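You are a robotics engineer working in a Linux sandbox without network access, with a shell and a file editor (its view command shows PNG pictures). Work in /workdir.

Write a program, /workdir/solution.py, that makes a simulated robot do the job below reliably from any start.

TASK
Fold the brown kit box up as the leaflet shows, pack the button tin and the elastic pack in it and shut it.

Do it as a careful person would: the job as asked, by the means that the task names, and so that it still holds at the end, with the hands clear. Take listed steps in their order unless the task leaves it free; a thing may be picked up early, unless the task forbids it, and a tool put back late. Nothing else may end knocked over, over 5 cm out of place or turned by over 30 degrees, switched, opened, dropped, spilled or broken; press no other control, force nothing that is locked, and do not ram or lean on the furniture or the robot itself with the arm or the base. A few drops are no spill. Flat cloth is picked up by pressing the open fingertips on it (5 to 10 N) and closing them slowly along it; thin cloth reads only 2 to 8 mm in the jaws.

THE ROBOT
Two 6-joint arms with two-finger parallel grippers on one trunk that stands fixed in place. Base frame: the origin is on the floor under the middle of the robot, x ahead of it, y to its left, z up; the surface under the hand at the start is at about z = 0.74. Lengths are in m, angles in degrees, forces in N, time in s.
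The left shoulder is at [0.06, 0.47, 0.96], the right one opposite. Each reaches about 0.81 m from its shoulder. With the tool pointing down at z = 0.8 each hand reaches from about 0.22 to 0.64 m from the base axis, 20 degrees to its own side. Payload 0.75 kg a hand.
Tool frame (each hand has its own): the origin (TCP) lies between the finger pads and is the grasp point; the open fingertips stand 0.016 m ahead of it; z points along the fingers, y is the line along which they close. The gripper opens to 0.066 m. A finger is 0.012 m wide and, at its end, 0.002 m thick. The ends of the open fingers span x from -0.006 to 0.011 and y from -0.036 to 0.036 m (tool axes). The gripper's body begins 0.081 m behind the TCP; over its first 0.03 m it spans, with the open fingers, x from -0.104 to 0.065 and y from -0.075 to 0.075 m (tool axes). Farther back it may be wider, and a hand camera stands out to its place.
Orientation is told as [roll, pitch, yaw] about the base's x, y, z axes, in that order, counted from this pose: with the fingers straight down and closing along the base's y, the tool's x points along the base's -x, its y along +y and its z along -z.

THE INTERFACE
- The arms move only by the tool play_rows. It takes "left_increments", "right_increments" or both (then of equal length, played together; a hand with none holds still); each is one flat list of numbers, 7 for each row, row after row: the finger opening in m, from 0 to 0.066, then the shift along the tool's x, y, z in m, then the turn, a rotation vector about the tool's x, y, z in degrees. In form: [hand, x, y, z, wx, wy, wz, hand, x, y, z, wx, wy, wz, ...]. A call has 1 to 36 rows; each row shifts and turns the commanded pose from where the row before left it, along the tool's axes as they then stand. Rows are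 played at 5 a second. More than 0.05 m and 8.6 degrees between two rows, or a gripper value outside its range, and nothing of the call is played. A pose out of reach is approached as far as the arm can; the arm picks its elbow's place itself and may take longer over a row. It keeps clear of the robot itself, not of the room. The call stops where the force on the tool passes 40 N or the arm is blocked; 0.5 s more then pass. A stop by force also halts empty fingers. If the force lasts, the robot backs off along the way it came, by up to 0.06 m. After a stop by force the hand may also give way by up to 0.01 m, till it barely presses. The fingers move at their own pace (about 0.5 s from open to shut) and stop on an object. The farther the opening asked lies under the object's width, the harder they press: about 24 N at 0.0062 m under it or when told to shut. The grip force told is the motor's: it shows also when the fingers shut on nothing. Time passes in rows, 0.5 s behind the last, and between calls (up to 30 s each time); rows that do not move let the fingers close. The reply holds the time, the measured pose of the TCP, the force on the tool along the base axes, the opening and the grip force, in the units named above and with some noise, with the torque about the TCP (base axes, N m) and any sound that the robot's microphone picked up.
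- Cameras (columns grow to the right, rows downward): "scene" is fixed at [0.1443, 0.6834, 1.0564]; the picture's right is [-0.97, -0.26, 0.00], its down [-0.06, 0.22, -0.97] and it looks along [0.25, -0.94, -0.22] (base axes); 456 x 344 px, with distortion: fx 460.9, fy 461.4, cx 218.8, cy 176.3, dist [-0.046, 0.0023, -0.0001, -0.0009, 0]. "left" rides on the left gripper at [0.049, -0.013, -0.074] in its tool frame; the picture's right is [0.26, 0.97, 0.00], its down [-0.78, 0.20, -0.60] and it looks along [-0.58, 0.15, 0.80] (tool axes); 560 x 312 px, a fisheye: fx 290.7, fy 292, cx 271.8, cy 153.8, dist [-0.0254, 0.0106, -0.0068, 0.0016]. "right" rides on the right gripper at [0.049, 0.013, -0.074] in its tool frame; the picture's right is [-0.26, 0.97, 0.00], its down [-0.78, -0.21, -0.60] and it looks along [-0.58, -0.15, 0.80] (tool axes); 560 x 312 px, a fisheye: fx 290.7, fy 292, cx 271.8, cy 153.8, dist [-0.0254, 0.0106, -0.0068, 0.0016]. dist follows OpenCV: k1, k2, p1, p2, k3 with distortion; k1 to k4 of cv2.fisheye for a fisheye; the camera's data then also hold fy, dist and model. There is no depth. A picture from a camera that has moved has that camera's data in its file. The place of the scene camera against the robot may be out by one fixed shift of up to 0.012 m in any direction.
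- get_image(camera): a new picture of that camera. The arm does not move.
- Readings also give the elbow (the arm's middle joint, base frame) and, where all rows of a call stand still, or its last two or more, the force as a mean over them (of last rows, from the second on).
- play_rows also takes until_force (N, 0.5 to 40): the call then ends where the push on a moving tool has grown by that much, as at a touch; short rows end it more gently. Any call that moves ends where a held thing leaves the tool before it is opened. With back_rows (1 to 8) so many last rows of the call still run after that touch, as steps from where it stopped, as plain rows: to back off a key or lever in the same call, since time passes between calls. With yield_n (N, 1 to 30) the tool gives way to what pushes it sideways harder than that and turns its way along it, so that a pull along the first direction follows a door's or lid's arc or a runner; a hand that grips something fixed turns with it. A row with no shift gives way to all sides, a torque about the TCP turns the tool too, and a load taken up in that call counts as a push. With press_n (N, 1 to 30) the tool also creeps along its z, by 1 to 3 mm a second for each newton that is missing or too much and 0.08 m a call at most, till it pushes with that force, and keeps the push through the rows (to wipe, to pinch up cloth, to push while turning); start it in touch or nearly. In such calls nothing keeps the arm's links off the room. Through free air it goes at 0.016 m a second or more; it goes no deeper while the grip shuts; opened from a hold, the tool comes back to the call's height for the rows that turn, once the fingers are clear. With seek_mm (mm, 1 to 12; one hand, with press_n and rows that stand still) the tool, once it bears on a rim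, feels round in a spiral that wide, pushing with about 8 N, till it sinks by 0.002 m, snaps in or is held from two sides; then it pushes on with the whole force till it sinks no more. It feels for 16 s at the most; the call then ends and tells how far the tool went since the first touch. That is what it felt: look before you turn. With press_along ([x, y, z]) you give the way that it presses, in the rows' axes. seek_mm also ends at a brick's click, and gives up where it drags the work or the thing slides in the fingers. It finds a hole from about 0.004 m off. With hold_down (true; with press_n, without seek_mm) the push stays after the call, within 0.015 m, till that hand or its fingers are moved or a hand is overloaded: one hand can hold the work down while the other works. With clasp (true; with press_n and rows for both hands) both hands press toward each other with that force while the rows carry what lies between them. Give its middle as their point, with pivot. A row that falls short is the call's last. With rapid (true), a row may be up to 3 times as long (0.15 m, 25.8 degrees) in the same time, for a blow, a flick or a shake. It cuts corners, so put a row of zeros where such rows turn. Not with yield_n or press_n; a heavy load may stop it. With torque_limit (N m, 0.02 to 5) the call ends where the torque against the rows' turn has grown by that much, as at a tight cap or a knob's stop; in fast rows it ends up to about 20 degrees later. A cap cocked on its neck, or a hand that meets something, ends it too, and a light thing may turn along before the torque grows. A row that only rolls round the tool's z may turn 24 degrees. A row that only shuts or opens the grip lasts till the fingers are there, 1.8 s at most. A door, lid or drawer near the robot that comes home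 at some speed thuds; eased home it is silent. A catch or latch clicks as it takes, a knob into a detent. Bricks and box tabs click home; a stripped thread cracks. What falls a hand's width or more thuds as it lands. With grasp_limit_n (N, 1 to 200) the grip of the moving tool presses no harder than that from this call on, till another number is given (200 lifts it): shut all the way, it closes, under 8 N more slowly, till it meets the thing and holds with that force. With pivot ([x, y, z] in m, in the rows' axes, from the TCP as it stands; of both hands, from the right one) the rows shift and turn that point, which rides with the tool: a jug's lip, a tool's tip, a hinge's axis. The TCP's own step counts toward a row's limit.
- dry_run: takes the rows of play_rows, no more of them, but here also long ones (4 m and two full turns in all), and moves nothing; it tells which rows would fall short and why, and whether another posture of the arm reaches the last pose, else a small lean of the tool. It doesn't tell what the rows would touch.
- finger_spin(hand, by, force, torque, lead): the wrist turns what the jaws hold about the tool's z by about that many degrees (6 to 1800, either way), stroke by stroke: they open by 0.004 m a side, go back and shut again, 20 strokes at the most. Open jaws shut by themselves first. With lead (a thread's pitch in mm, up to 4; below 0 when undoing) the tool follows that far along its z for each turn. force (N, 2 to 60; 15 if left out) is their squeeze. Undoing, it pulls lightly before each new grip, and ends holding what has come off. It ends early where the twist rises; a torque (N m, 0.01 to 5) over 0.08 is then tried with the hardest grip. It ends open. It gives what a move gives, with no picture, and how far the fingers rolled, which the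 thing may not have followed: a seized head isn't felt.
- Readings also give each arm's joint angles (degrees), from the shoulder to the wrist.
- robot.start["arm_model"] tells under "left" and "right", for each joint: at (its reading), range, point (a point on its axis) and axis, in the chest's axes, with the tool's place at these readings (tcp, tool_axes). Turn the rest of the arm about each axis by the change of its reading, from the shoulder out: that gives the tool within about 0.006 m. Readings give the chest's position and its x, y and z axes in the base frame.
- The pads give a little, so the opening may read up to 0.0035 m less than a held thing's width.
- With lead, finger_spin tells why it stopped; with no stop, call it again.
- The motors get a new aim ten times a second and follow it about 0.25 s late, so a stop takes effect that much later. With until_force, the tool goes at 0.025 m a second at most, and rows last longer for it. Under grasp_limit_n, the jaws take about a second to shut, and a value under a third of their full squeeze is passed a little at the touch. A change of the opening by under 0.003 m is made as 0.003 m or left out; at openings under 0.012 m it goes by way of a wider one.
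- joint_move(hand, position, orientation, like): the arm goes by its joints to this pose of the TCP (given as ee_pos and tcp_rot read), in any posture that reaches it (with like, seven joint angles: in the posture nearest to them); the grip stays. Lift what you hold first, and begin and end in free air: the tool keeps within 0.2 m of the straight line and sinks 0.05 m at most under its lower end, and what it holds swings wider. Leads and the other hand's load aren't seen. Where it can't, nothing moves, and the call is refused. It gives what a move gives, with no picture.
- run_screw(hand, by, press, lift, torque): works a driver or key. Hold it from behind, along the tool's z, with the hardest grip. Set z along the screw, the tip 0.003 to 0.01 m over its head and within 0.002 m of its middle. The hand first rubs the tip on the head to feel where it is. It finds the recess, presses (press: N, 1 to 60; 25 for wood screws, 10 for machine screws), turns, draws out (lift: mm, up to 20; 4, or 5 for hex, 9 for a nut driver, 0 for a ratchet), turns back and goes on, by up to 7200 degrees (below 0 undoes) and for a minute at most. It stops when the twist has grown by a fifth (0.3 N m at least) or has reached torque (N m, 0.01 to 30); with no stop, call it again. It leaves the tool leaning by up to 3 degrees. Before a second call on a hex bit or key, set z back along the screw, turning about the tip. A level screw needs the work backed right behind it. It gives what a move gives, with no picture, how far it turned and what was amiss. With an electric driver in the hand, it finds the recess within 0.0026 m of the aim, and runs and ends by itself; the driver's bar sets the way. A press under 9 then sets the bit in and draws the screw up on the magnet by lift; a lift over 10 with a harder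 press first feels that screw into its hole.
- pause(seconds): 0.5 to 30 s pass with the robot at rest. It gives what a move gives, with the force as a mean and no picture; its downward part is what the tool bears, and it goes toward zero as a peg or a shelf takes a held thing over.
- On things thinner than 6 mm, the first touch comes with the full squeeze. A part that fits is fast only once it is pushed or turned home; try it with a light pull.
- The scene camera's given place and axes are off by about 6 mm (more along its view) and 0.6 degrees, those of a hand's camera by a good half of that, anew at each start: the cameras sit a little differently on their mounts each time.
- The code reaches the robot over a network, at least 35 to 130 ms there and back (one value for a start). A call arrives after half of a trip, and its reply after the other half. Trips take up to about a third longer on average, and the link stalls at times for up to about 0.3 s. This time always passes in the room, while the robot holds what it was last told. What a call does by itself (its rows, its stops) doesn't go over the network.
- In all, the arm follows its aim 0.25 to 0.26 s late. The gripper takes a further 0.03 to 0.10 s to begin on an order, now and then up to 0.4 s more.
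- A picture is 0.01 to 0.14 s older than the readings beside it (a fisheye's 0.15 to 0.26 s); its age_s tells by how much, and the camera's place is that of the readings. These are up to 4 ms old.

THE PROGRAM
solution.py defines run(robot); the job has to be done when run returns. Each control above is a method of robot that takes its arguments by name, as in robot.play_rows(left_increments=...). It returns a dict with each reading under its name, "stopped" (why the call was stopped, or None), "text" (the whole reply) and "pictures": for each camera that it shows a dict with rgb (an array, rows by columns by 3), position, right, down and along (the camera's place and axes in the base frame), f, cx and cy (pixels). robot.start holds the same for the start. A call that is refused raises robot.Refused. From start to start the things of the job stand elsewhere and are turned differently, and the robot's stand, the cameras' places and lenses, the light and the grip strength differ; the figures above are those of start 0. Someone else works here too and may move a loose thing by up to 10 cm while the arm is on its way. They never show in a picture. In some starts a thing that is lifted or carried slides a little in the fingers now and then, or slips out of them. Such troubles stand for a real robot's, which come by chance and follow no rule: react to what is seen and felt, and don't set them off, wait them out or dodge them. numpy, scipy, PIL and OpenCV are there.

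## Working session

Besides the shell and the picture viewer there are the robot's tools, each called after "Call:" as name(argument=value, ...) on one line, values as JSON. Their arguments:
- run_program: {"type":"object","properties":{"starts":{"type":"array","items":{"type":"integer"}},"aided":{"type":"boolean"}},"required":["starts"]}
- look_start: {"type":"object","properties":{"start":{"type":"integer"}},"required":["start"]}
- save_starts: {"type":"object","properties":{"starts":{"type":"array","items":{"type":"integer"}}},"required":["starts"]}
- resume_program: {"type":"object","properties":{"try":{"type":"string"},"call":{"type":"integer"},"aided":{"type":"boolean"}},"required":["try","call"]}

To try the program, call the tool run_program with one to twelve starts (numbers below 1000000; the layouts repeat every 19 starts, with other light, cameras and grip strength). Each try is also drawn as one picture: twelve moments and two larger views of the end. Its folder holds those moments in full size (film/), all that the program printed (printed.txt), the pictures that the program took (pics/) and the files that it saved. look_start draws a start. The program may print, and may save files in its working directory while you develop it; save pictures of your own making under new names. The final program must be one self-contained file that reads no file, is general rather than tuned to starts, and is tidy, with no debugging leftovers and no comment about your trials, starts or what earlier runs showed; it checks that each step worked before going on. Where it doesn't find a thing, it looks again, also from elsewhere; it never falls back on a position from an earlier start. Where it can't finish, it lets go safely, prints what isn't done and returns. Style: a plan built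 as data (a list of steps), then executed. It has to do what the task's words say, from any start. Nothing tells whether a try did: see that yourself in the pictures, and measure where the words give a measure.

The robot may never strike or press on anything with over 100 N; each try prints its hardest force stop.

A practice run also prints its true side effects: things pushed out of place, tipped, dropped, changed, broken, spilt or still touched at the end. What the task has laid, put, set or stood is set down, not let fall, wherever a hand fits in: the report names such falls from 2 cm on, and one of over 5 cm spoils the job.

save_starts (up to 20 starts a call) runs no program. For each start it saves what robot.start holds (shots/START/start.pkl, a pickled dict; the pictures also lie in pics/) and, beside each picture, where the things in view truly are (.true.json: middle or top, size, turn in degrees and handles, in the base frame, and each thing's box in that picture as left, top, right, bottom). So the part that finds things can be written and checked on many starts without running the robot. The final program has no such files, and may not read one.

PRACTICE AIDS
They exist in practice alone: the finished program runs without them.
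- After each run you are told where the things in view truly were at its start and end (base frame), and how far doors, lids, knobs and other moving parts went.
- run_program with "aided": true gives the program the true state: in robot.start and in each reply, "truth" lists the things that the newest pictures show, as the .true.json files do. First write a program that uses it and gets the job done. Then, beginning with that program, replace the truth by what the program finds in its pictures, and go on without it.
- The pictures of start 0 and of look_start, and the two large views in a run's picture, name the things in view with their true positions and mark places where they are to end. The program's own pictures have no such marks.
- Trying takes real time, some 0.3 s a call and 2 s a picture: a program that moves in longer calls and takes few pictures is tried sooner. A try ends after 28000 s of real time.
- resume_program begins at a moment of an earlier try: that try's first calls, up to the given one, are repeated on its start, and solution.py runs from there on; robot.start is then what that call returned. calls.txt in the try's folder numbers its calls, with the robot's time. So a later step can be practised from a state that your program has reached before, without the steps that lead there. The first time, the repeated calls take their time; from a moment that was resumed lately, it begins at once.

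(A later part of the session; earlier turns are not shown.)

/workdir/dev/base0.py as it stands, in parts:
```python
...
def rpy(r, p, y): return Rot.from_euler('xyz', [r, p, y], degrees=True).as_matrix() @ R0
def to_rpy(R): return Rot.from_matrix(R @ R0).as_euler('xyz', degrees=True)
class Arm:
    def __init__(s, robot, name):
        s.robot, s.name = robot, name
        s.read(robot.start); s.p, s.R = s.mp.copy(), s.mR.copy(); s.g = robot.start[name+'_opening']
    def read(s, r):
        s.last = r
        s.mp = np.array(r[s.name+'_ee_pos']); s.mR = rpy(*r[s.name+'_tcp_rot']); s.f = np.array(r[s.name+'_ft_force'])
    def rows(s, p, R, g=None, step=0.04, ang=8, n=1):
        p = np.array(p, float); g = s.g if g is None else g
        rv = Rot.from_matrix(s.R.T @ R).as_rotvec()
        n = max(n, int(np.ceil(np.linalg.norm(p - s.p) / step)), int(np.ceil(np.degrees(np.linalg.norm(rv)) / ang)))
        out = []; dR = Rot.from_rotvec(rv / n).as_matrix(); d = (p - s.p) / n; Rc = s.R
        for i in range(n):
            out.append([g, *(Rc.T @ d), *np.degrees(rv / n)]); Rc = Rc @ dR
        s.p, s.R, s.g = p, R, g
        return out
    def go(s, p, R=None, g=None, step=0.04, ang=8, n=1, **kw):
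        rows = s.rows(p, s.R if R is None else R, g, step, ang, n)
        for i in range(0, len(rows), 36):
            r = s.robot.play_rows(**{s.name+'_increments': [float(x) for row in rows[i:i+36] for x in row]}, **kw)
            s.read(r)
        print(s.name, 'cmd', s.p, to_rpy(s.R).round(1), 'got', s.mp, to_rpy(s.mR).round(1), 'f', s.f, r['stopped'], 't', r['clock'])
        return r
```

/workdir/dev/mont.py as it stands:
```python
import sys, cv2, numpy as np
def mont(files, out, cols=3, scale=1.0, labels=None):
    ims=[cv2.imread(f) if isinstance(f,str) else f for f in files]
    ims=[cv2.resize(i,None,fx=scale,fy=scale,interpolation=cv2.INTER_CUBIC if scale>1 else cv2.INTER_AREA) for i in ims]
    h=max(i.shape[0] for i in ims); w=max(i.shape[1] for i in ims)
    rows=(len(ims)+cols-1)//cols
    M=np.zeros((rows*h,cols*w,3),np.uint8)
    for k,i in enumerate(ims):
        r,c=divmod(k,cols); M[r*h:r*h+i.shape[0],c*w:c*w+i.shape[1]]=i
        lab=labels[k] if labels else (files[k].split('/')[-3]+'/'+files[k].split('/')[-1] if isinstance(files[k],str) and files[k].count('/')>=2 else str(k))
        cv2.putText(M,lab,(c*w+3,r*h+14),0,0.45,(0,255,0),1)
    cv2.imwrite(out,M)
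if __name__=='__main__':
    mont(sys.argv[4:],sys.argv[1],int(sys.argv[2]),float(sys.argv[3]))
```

View /workdir/v/a.png

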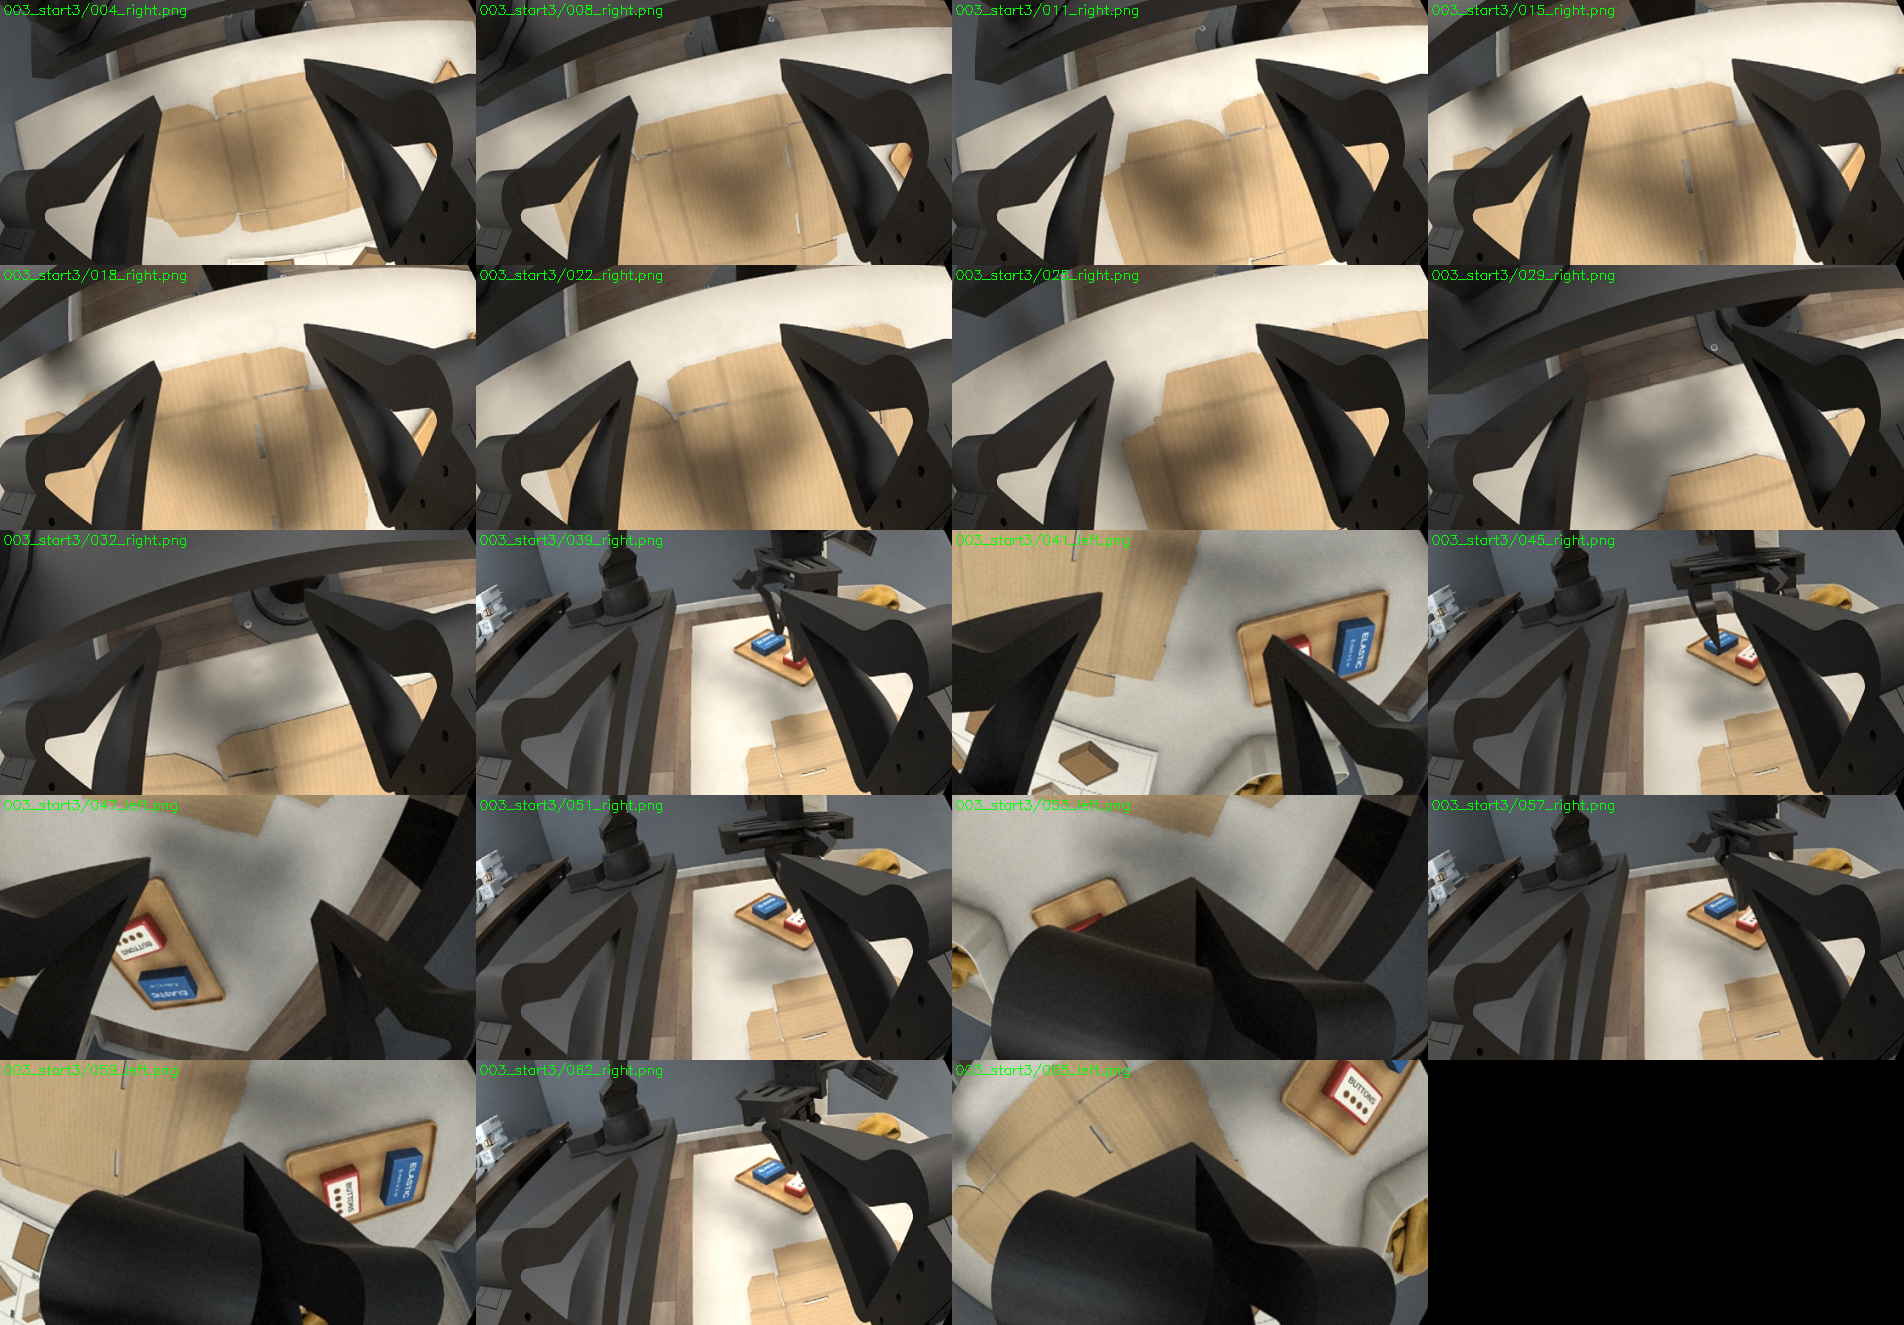

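```bash
cd /workdir; cat > dev/cam0.py <<'EOF'
import numpy as np, cv2
def axes(c): return np.array([c['right'],c['down'],c['along']],float)
def proj_cam(c,Q):
    k=c['dist']
    if c['model']=='fisheye':
        r=np.hypot(Q[...,0],Q[...,1])+1e-12; th=np.arctan2(r,Q[...,2]); t2=th*th
        s=th*(1+t2*(k[0]+t2*(k[1]+t2*(k[2]+t2*k[3]))))/r
        x,y=Q[...,0]*s,Q[...,1]*s
    else:
        a,b=Q[...,0]/Q[...,2],Q[...,1]/Q[...,2]; r2=a*a+b*b; d=1+r2*(k[0]+r2*(k[1]+r2*k[4]))
        x=a*d+2*k[2]*a*b+k[3]*(r2+2*a*a); y=b*d+k[2]*(r2+2*b*b)+2*k[3]*a*b
    return np.stack([c['f']*x+c['cx'],c['fy']*y+c['cy']],-1)
def proj(c,P): return proj_cam(c,(np.asarray(P)-c['position'])@axes(c).T)
def rays_cam(c,uv):
    uv=np.asarray(uv,float); K=np.array([[c['f'],0,c['cx']],[0,c['fy'],c['cy']],[0,0,1.]])
    f=cv2.fisheye.undistortPoints if c['model']=='fisheye' else cv2.undistortPoints
    n=f(uv.reshape(-1,1,2),K,np.array(c['dist'],float)).reshape(-1,2)
    d=np.c_[n,np.ones(len(n))]; return d/np.linalg.norm(d,axis=1,keepdims=True)
def on_plane(c,uv,z):
    d=rays_cam(c,uv)@axes(c); return c['position']+d*((z-c['position'][2])/d[:,2])[:,None]
def rect(c,o,yaw,ur,vr,res,z=0.743):
    u=np.arange(ur[0],ur[1],res); v=np.arange(vr[0],vr[1],res); V,U=np.meshgrid(v,u)
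    a=np.radians(yaw); P=np.stack([o[0]+U*np.cos(a)-V*np.sin(a),o[1]+U*np.sin(a)+V*np.cos(a),np.full_like(U,z)],-1)
    uv=proj(c,P).astype(np.float32)
    return cv2.remap(c['rgb'],uv[...,0],uv[...,1],cv2.INTER_CUBIC)
EOF
python3 - <<'EOF'
import sys,pickle,cv2,numpy as np
sys.path.insert(0,'dev')
from cam0 import *
from mont import mont
pics=pickle.load(open('runs/003_start3/pics1.pkl','rb'))
st=pickle.load(open('shots/3/start.pkl','rb'))
ims=[]
for c in [st['pictures']['right']]+[pics[i][1] for i in (0,1,2,3,4,5,6)]+[st['pictures']['scene']]:
    im=rect(c,(0.449,-0.103),0,(-0.17,0.17),(-0.37,0.23),0.001)[...,::-1].copy()
    for u in (-96.5,96.5,-146,146): cv2.line(im,(0,int(u+170)),(600,int(u+170)),(255,0,0),1)
    for v in (-338,-298,-135.4,-86.6,86.6,135.7,190): cv2.line(im,(int(v+370),0),(int(v+370),340),(255,0,0),1)
    ims.append(im)
mont(ims,'v/a.png',3,1)
EOF
```

```text
(no output)
```

View /workdir/v/a.png

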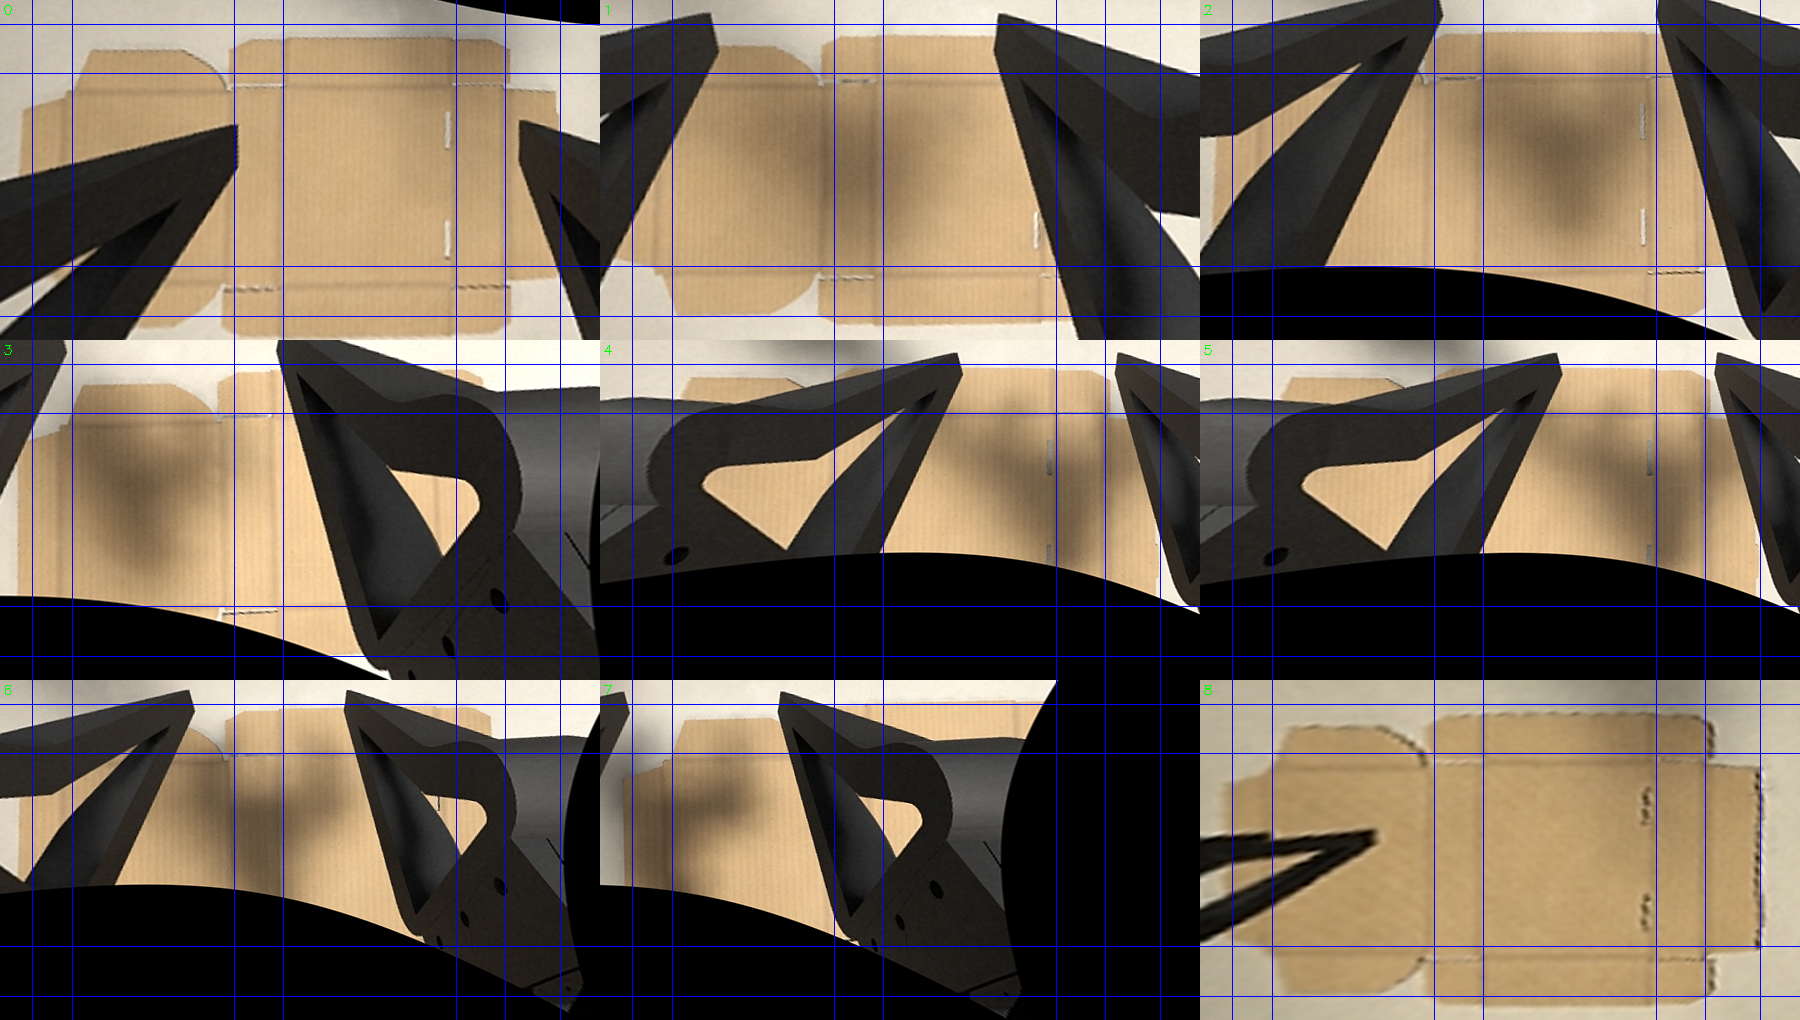

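```bash
cd /workdir; python3 - <<'EOF'
s=open('dev/base0.py').read()
s=s.replace("class Arm:","LOG=open('log.txt','w')\ndef print(*a): LOG.write(' '.join(str(x) for x in a)+'\\n'); LOG.flush()\nclass Arm:")
open('dev/base0.py','w').write(s)
EOF
cat dev/base0.py > solution.py; cat >> solution.py <<'EOF'
def run(robot):
    L, Rr = Arm(robot,'left'), Arm(robot,'right')
    pics=[]
    def pic(c):
        a=robot.pause(seconds=0.5)
        r=robot.get_image(camera=c); pics.append((c,r['pictures'][c],a)); return r
    L.go([0.33,0.2,1.0], rpy(0,0,0))
    Rr.go([0.42,-0.3,0.84],rpy(0,25,0))
    for g in (0.066,0.045,0.025,0.0):
        Rr.go(Rr.p,g=g,n=4); pic('right')
    Rr.go([0.42,-0.3,0.95],g=0.066)
    Rr.go([0.38,-0.1,0.95],rpy(60,0,0))
    Rr.go([0.38,-0.1,0.93],rpy(90,0,0)@Rot.from_euler('z',90,degrees=True).as_matrix())
    Rr.go([0.38,-0.06,0.90],Rot.from_euler('z',-45,degrees=True).as_matrix()@Rr.R)
    for g,yaw in [(0.066,0),(0.066,45),(0.066,90),(0.0,90),(0.0,45),(0.0,0)]:
        L.go([0.38,0.07,0.85], rpy(0,0,yaw),g=g,n=4); pic('right')
    pickle.dump(pics,open('pics1.pkl','wb'))
EOF
```

```text
(no output)
```

Call:
run_program(starts=[3], aided=true)

```text
start 3: the program ran to its end; ended at 42 s after 36 calls; force stops 0; side effects: none; picture: runs/004_start3/film.png
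truly, at the start (base frame, m): brown kit box middle [0.449, -0.103, 0.741], turned -180.0 degrees; button tin middle [0.456, 0.234, 0.755], turned 40.0 degrees; brown kit box inside top [0.449, -0.104, 0.743], turned -180.0 degrees; elastic pack middle [0.407, 0.302, 0.755], turned 31.0 degrees; brown kit box right side middle [0.328, -0.103, 0.741], turned to 0.0 degrees (shut 90.0, open 0.0); brown kit box right front ear middle [0.328, 0.01, 0.741], turned to -0.0 degrees (shut 90.0, open 0.0); notions tray middle [0.432, 0.268, 0.746], turned 36.0 degrees; brown kit box inner wall middle [0.449, 0.064, 0.741], turned to -0.0 degrees (shut 90.0, open 0.0); brown kit box wall top middle [0.449, 0.036, 0.741], turned to -0.0 degrees (shut 90.0, open 0.0); brown kit box right back ear middle [0.328, -0.214, 0.741], turned to 0.0 degrees (shut 90.0, open 0.0); brown kit box front wall middle [0.449, 0.009, 0.741], turned to -0.0 degrees (shut 90.0, open 0.0); brown kit box back wall middle [0.449, -0.214, 0.741], turned to -0.0 degrees (shut 90.0, open 0.0); brown kit box right lid wing middle [0.338, -0.323, 0.741], turned to 0.0 degrees (shut 90.0, open 0.0); brown kit box left front ear middle [0.57, 0.01, 0.741], turned to -0.0 degrees (shut 90.0, open 0.0); brown kit box left side middle [0.57, -0.103, 0.741], turned to 0.0 degrees (shut 90.0, open 0.0)
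truly, at the end (base frame, m): brown kit box middle [0.449, -0.103, 0.741], turned -180.0 degrees; button tin middle [0.456, 0.234, 0.755], turned 40.0 degrees; brown kit box inside top [0.449, -0.104, 0.743], turned -180.0 degrees; elastic pack middle [0.407, 0.302, 0.755], turned 31.0 degrees; brown kit box inner wall middle [0.449, 0.064, 0.741], turned to -0.0 degrees (shut 90.0, open 0.0); brown kit box wall top middle [0.449, 0.036, 0.741], turned to -0.0 degrees (shut 90.0, open 0.0); brown kit box right front ear middle [0.328, 0.01, 0.741], turned to -0.0 degrees (shut 90.0, open 0.0); brown kit box front wall middle [0.449, 0.009, 0.741], turned to -0.0 degrees (shut 90.0, open 0.0); brown kit box right side middle [0.328, -0.103, 0.741], turned to 0.0 degrees (shut 90.0, open 0.0); brown kit box left front ear middle [0.57, 0.01, 0.741], turned to -0.0 degrees (shut 90.0, open 0.0); brown kit box back wall middle [0.449, -0.214, 0.741], turned to -0.0 degrees (shut 90.0, open 0.0); brown kit box right back ear middle [0.328, -0.214, 0.741], turned to 0.0 degrees (shut 90.0, open 0.0); notions tray middle [0.432, 0.268, 0.746], turned 36.0 degrees; brown kit box left side middle [0.57, -0.103, 0.741], turned to 0.0 degrees (shut 90.0, open 0.0); brown kit box left back ear middle [0.57, -0.213, 0.741], turned to 0.0 degrees (shut 90.0, open 0.0); brown kit box lid middle [0.449, -0.32, 0.741], turned to 0.0 degrees (shut 90.0, open 0.0)
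truly, parts that move: brown kit box right side turns from 90 (shut) to 0 (open) degrees: 0 at the start, 0 to 0 on the way, 0 at the end; brown kit box right front ear turns from 90 (shut) to 0 (open) degrees: -0 at the start, -0 to -0 on the way, -0 at the end; brown kit box inner wall turns from 90 (shut) to 0 (open) degrees: -0 at the start, -0 to -0 on the way, -0 at the end; brown kit box wall top turns from 90 (shut) to 0 (open) degrees: -0 at the start, -0 to -0 on the way, -0 at the end; brown kit box right back ear turns from 90 (shut) to 0 (open) degrees: 0 at the start, 0 to 0 on the way, 0 at the end; brown kit box front wall turns from 90 (shut) to 0 (open) degrees: -0 at the start, -0 to -0 on the way, -0 at the end; brown kit box back wall turns from 90 (shut) to 0 (open) degrees: -0 at the start, -0 to -0 on the way, -0 at the end; brown kit box right lid wing turns from 90 (shut) to 0 (open) degrees: 0 at the start, 0 to 0 on the way, 0 at the end
solution.py:44: UserWarning: Gimbal lock detected. Setting third angle to zero since it is not possible to uniquely determine all angles.
  Rr.go([0.38,-0.1,0.93],rpy(90,0,0)@Rot.from_euler('z',90,degrees=True).as_matrix())
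solution.py:45: UserWarning: Gimbal lock detected. Setting third angle to zero since it is not possible to uniquely determine all angles.
  Rr.go([0.38,-0.06,0.90],Rot.from_euler('z',-45,degrees=True).as_matrix()@Rr.R)
```

```bash
cd /workdir; D=$(ls -d runs/* | tail -1); python3 - <<EOF
import sys,glob,cv2,numpy as np
sys.path.insert(0,'dev')
from mont import mont
fs=sorted(glob.glob('$D/pics/*.png'))[3:]
ims=[(255*(cv2.imread(f)/255.)**0.6).astype(np.uint8) for f in fs]
mont(ims,'v/a.png',3,1.1)
EOF
```

```text
(no output)
```

View /workdir/v/a.png

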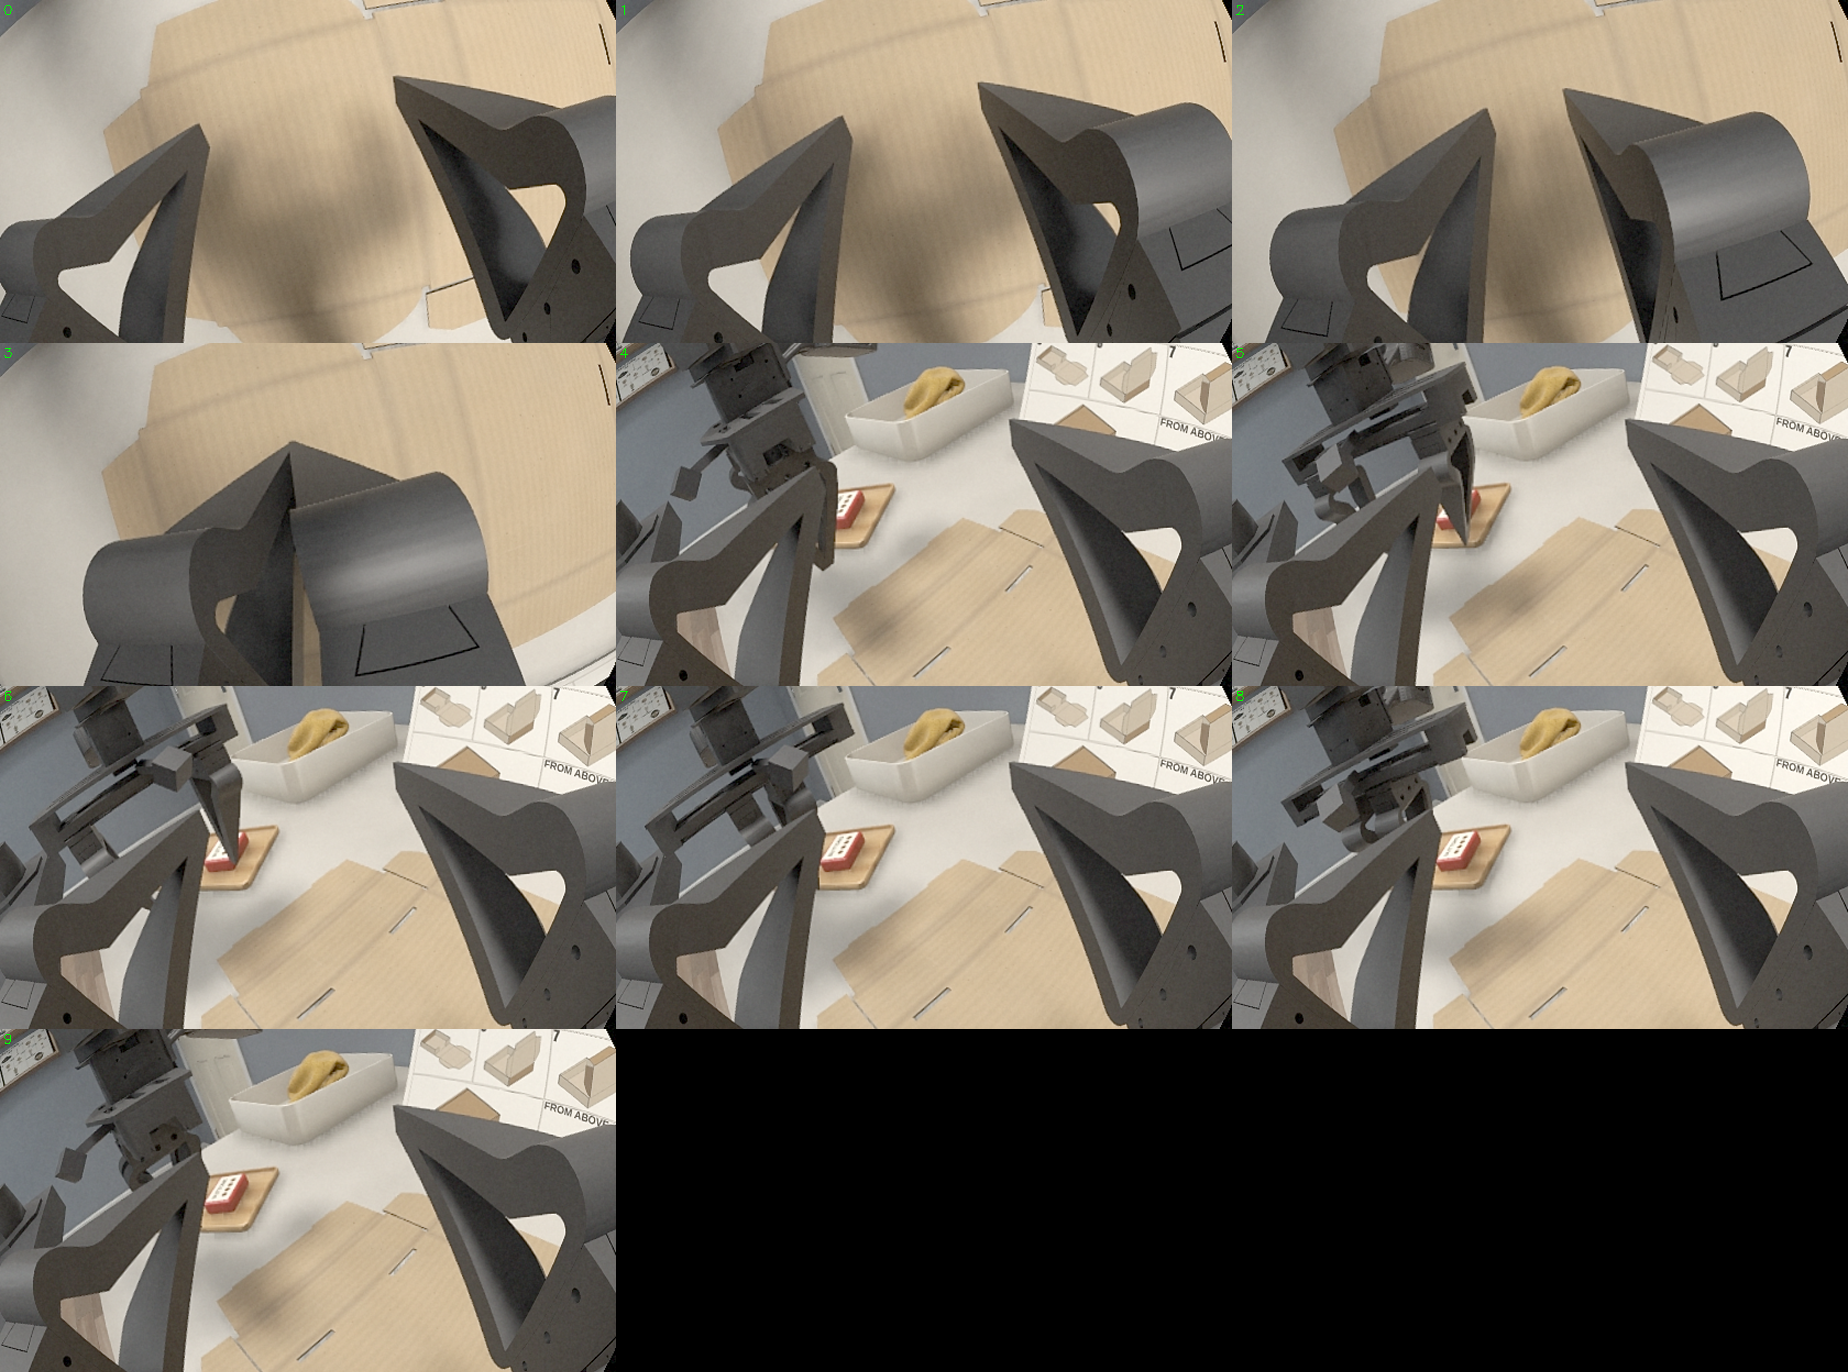

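```bash
cd /workdir; python3 - <<'EOF'
import sys,pickle,cv2,numpy as np
sys.path.insert(0,'dev')
from mont import mont
pics=pickle.load(open('runs/004_start3/pics1.pkl','rb'))
ims=[]
for c,p,a in pics[:4]:
    g=p['rgb'].max(2)
    m=(g<75).astype(np.uint8)
    m=cv2.morphologyEx(m,cv2.MORPH_OPEN,np.ones((2,2),np.uint8))
    cs,_=cv2.findContours(m,cv2.RETR_LIST,cv2.CHAIN_APPROX_NONE)
    print(a['right_opening'])
    for k in cs:
        if cv2.contourArea(k)>2500: print('  ',cv2.approxPolyDP(k,1.3,True)[:,0].tolist())
for c,p,a in pics[:3]:
  for x0 in (150,320):
    x0+={0.0:0}.get(0,0)
    im=(255*(p['rgb'][55:185,x0:x0+100,::-1]/255.)**0.5).astype(np.uint8) if c else 0
    if a['right_opening']<0.03 and x0==320: im=(255*(p['rgb'][55:185,290:390,::-1]/255.)**0.5).astype(np.uint8)
    ims.append(im)
mont(ims,'v/a.png',6,3)
EOF
```

```text
0.066
   [[146, 183], [147, 185], [135, 210], [115, 261], [108, 307], [56, 264], [53, 259], [53, 251], [59, 245], [99, 238]]
   [[181, 114], [165, 122], [111, 156], [54, 198], [46, 201], [17, 203], [10, 206], [0, 217], [0, 257], [7, 267], [0, 278], [0, 311], [167, 311], [169, 277], [176, 221], [180, 209], [179, 204], [181, 193], [187, 193], [183, 190], [185, 189], [183, 184], [184, 174], [189, 174], [191, 176], [189, 171], [187, 173], [185, 172], [191, 134]]
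   [[359, 71], [362, 97], [372, 114], [403, 179], [427, 238], [446, 296], [453, 307], [457, 309], [464, 307], [466, 311], [559, 311], [559, 161], [557, 165], [550, 164], [542, 170], [540, 168], [535, 171], [536, 177], [534, 180], [533, 163], [528, 144], [531, 140], [534, 140], [535, 142], [544, 142], [552, 136], [554, 138], [552, 141], [557, 142], [555, 140], [557, 138], [554, 137], [558, 136], [559, 138], [559, 89], [547, 89], [509, 101], [503, 97], [423, 79], [371, 71]]
0.0451
   [[166, 190], [167, 192], [139, 261], [135, 282], [134, 301], [132, 303], [84, 260], [84, 250], [88, 245], [93, 243], [131, 236]]
   [[206, 107], [203, 107], [154, 137], [100, 174], [76, 193], [36, 198], [21, 209], [15, 223], [14, 243], [17, 255], [25, 270], [7, 311], [197, 311], [200, 257], [207, 208], [211, 213], [210, 209], [207, 208], [207, 197], [209, 190], [210, 194], [215, 195], [214, 189], [212, 192], [210, 186], [212, 181], [211, 171], [215, 172], [215, 176], [218, 173], [211, 168], [212, 166], [218, 170], [215, 166], [217, 159], [212, 155], [215, 126]]
   [[330, 76], [333, 99], [351, 139], [383, 222], [411, 310], [559, 311], [559, 160], [556, 158], [554, 164], [550, 163], [548, 166], [545, 165], [544, 167], [539, 167], [539, 173], [535, 174], [532, 172], [527, 175], [526, 178], [516, 179], [516, 184], [514, 184], [511, 179], [506, 187], [504, 188], [500, 185], [500, 188], [496, 191], [494, 188], [485, 193], [485, 197], [483, 195], [480, 197], [480, 193], [478, 195], [475, 193], [472, 168], [467, 154], [468, 152], [474, 153], [479, 150], [495, 151], [498, 148], [500, 151], [503, 149], [511, 150], [513, 146], [519, 150], [521, 147], [524, 148], [525, 145], [531, 146], [532, 152], [534, 145], [536, 146], [536, 149], [539, 149], [542, 144], [543, 147], [552, 146], [555, 141], [559, 144],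 [557, 142], [559, 141], [559, 127], [549, 110], [540, 101], [527, 95], [515, 95], [472, 107], [446, 98], [388, 85]]
0.0251
   [[232, 100], [217, 107], [148, 152], [102, 187], [61, 192], [55, 194], [45, 202], [37, 218], [35, 240], [37, 251], [47, 270], [47, 274], [31, 311], [228, 311], [231, 258], [233, 254], [234, 259], [237, 262], [241, 262], [242, 258], [245, 261], [245, 270], [252, 279], [252, 282], [255, 283], [252, 288], [261, 288], [262, 291], [267, 294], [269, 299], [271, 297], [273, 302], [277, 303], [282, 308], [281, 311], [303, 311], [301, 310], [301, 305], [298, 305], [298, 302], [294, 298], [295, 293], [293, 295], [289, 293], [288, 288], [291, 287], [291, 282], [288, 283], [280, 272], [282, 268], [279, 266], [281, 265], [281, 259], [278, 254], [281, 253], [283, 255], [285, 249], [282, 245], [284, 244], [282, 241], [283, 238], [280, 237], [282, 234], [277, 231], [279, 230], [278, 223], [276, 222], [277, 218], [272, 225], [267, 217], [264, 216], [266, 214], [260, 210], [262, 207], [258, 207], [258, 209], [254, 213], [253, 212], [254, 208], [251, 205], [252, 202], [250, 204], [248, 202], [248, 196], [245, 199], [246, 201], [243, 206], [241, 205], [242, 203], [240, 202], [240, 199], [237, 198], [236, 180], [240, 121]]
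   [[303, 82], [305, 100], [309, 114], [316, 130], [344, 215], [372, 311], [559, 311], [559, 257], [537, 220], [522, 200], [525, 189], [525, 178], [523, 177], [525, 176], [525, 172], [522, 173], [520, 178], [513, 178], [512, 182], [508, 184], [504, 183], [503, 185], [500, 185], [499, 188], [494, 187], [492, 190], [478, 193], [471, 198], [467, 197], [461, 201], [456, 201], [455, 204], [453, 202], [448, 207], [445, 206], [444, 208], [442, 206], [439, 209], [435, 208], [428, 213], [427, 210], [425, 210], [425, 214], [422, 213], [421, 215], [415, 216], [415, 212], [414, 214], [405, 217], [404, 220], [402, 219], [391, 166], [394, 171], [401, 171], [402, 169], [406, 170], [407, 168], [415, 168], [419, 165], [424, 166], [427, 163], [435, 163], [437, 165], [442, 161], [443, 163], [448, 161], [452, 163], [453, 161], [455, 164], [456, 161], [457, 163], [460, 163], [462, 160], [466, 161], [478, 157], [481, 158], [484, 155], [486, 158], [492, 153], [497, 156], [500, 153], [501, 156], [505, 155], [508, 157], [513, 154], [515, 156], [520, 155], [520, 147], [512, 129], [496, 110], [482, 103], [471, 103], [450, 110], [429, 114], [415, 108], [319, 84]]
0.0
   [[78, 213], [76, 229], [77, 243], [80, 255], [90, 273], [90, 277], [77, 311], [277, 311], [277, 306], [279, 305], [282, 308], [284, 302], [285, 309], [290, 309], [290, 311], [478, 311], [458, 260], [443, 229], [444, 209], [439, 208], [431, 212], [409, 216], [405, 219], [375, 225], [371, 228], [360, 228], [359, 230], [349, 230], [345, 232], [341, 232], [340, 230], [332, 231], [331, 228], [318, 228], [310, 221], [311, 212], [326, 201], [327, 198], [349, 191], [354, 187], [356, 188], [361, 185], [369, 184], [370, 182], [373, 183], [379, 178], [381, 181], [381, 179], [386, 176], [392, 177], [393, 174], [395, 176], [396, 174], [404, 174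], [408, 171], [422, 168], [423, 166], [427, 167], [428, 164], [434, 165], [430, 153], [418, 132], [408, 122], [398, 118], [364, 127], [358, 123], [271, 91], [264, 91], [262, 94], [245, 104], [177, 152], [149, 175], [108, 181], [92, 188], [85, 196]]
```

View /workdir/v/a.png

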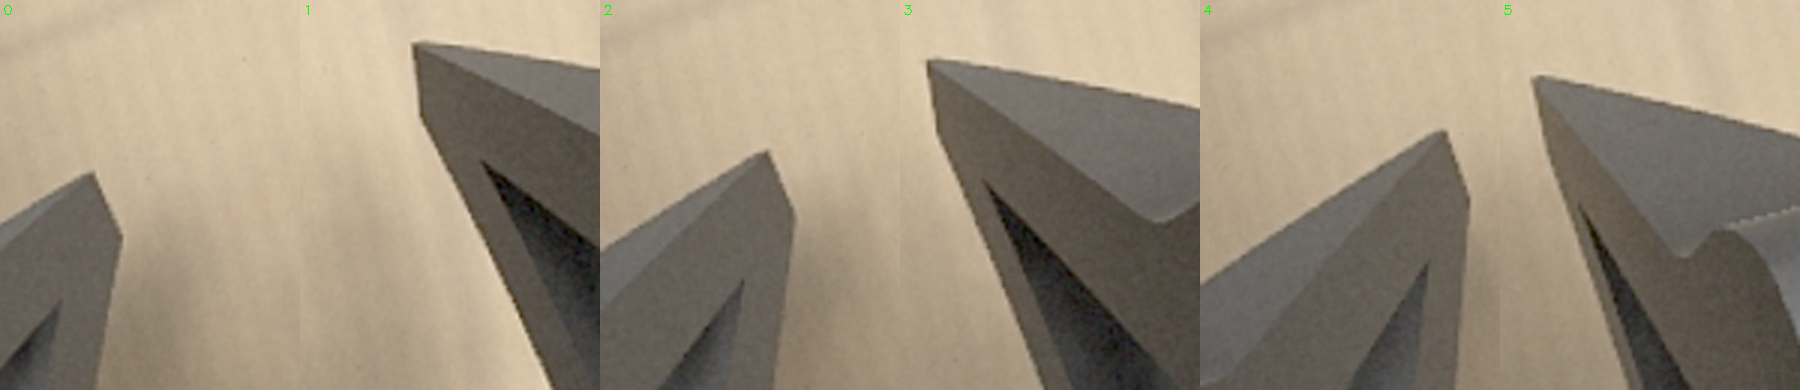

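```bash
cd /workdir; python3 - <<'EOF'
import sys,pickle,cv2,numpy as np
sys.path.insert(0,'dev')
from cam0 import *
from scipy.spatial.transform import Rotation as Rot
np.set_printoptions(precision=4,suppress=True,linewidth=150)
R0=np.diag([-1.,1,-1])
pics=pickle.load(open('runs/004_start3/pics1.pkl','rb'))
def tool_cam(p,a,h):
    R=Rot.from_euler('xyz',a[h+'_tcp_rot'],degrees=True).as_matrix()@R0
    return R.T@(p['position']-a[h+'_ee_pos']), axes(p)@R
for s in (0,1,3):
  st=pickle.load(open(f'shots/{s}/start.pkl','rb'))
  for h in ('left','right'): o,A=tool_cam(st['pictures'][h],st,h); print(s,h,o,A.ravel(),[st['pictures'][h][k] for k in('f','fy','cx','cy')])
c=pics[0][1]; o,A=tool_cam(c,pics[0][2],'right'); print(o,A)
gs=[0.066,0.0451,0.0251,0]
def tri(uvs,sg):
    M=np.zeros((3,3)); b=np.zeros(3)
    for uv,g in zip(uvs,gs):
        if uv is None: continue
        d=(rays_cam(c,[uv])@A)[0]; P=np.eye(3)-np.outer(d,d); M+=P; b+=P@(o-[0,sg*g/2,0])
    return np.linalg.solve(M,b)*1000
print('L near',tri([(180.7,112),(205.7,104.7),(231.3,98)],-1))
print('L far',tri([(190.7,134),(214.7,126.3),(239.7,121.3)],-1))
print('L apex',tri([(169.7,155.3),(198,148.7),(225.7,142)],-1))
print('R near',tri([(357,69),(328.3,74.7),(300.3,80.3)],1))
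print('R far',tri([(360,93.3),(332.3,98.7),(305.3,104.7)],1))
print('R apex',tri([(380.3,108),(348,114.7),(316.3,123)],1))
print('L outer knuckle',tri([(54,198),(76,193),(102,187),(149,175)],-1))
print('R outer knuckle',tri([(509,100),(472,106),(429,113),(364,126)],1))
print('L hole corner',tri([(99,238),(131,236)],-1))
def line(uvs,sg):
    N=[];b=[]
    for uv,g in zip(uvs,gs):
        d=rays_cam(c,uv)@A; n=np.cross(d[0],d[1]); n/=np.linalg.norm(n); N.append(n); b.append(n@(o-[0,sg*g/2,0]))
    N=np.array(N);b=np.array(b)
    return [np.r_[np.linalg.lstsq(N[:,:2],b-N[:,2]*z,rcond=None)[0],z]*1000 for z in (0.015,-0.01,-0.04)]
print('L bottom',line([[(191,134),(167,311)],[(215,126),(197,311)],[(240,121),(228,311)]],-1))
print('R bottom',line([[(361,95),(446,296)],[(332,99),(411,310)],[(305,103),(372,311)]],1))
EOF
```

```text
0 left [ 0.048  -0.0131 -0.0737] [ 0.2544  0.9671  0.0003 -0.7755  0.2042 -0.5973 -0.5777  0.1518  0.802 ] [290.7, 292.0, 271.8, 153.8]
0 right [ 0.0475  0.0126 -0.0746] [-0.2567  0.9665  0.0002 -0.7759 -0.206  -0.5963 -0.5763 -0.1532  0.8029] [290.7, 292.0, 271.8, 153.8]
1 left [ 0.0487 -0.0117 -0.0737] [ 0.256   0.9667 -0.0009 -0.7761  0.205  -0.5965 -0.5764  0.1534  0.8028] [290.7, 292.0, 271.8, 153.8]
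1 right [ 0.0495  0.014  -0.0749] [-0.2557  0.9668 -0.0001 -0.776  -0.2053 -0.5964 -0.5767 -0.1524  0.8027] [290.7, 292.0, 271.8, 153.8]
3 left [ 0.0485 -0.0135 -0.0737] [ 0.2558  0.9668  0.002  -0.776   0.2066 -0.596  -0.5766  0.1509  0.803 ] [290.7, 292.0, 271.8, 153.8]
3 right [ 0.0475  0.0124 -0.0746] [-0.2556  0.9668  0.0015 -0.7766 -0.2045 -0.5958 -0.5757 -0.1534  0.8031] [290.7, 292.0, 271.8, 153.8]
[ 0.0477  0.0122 -0.075 ] [[-0.2566  0.9665  0.0019]
 [-0.7761 -0.2049 -0.5964]
 [-0.576  -0.1544  0.8027]]
L near [ 8.7685 -0.5362 17.381 ]
L far [-0.9599 -0.5518 17.2245]
L apex [ 2.9546 -1.875  -1.4314]
R near [ 7.9685 -0.7381 19.6021]
R far [-1.3088 -0.9813 18.7391]
R apex [1.674  1.1532 0.5272]
L outer knuckle [ 20.2105 -19.9295 -35.4896]
R outer knuckle [ 19.2074  21.2084 -33.4022]
L hole corner [ 11.3256  -5.1019 -42.2373]
L bottom [array([-2.9023, -1.2554, 15.    ]), array([-12.0735,  -3.7455, -10.    ]), array([-23.079 ,  -6.7337, -40.    ])]
R bottom [array([-2.5725, -0.605 , 15.    ]), array([-12.0647,   2.187 , -10.    ]), array([-23.4553,   5.5374, -40.    ])]
```

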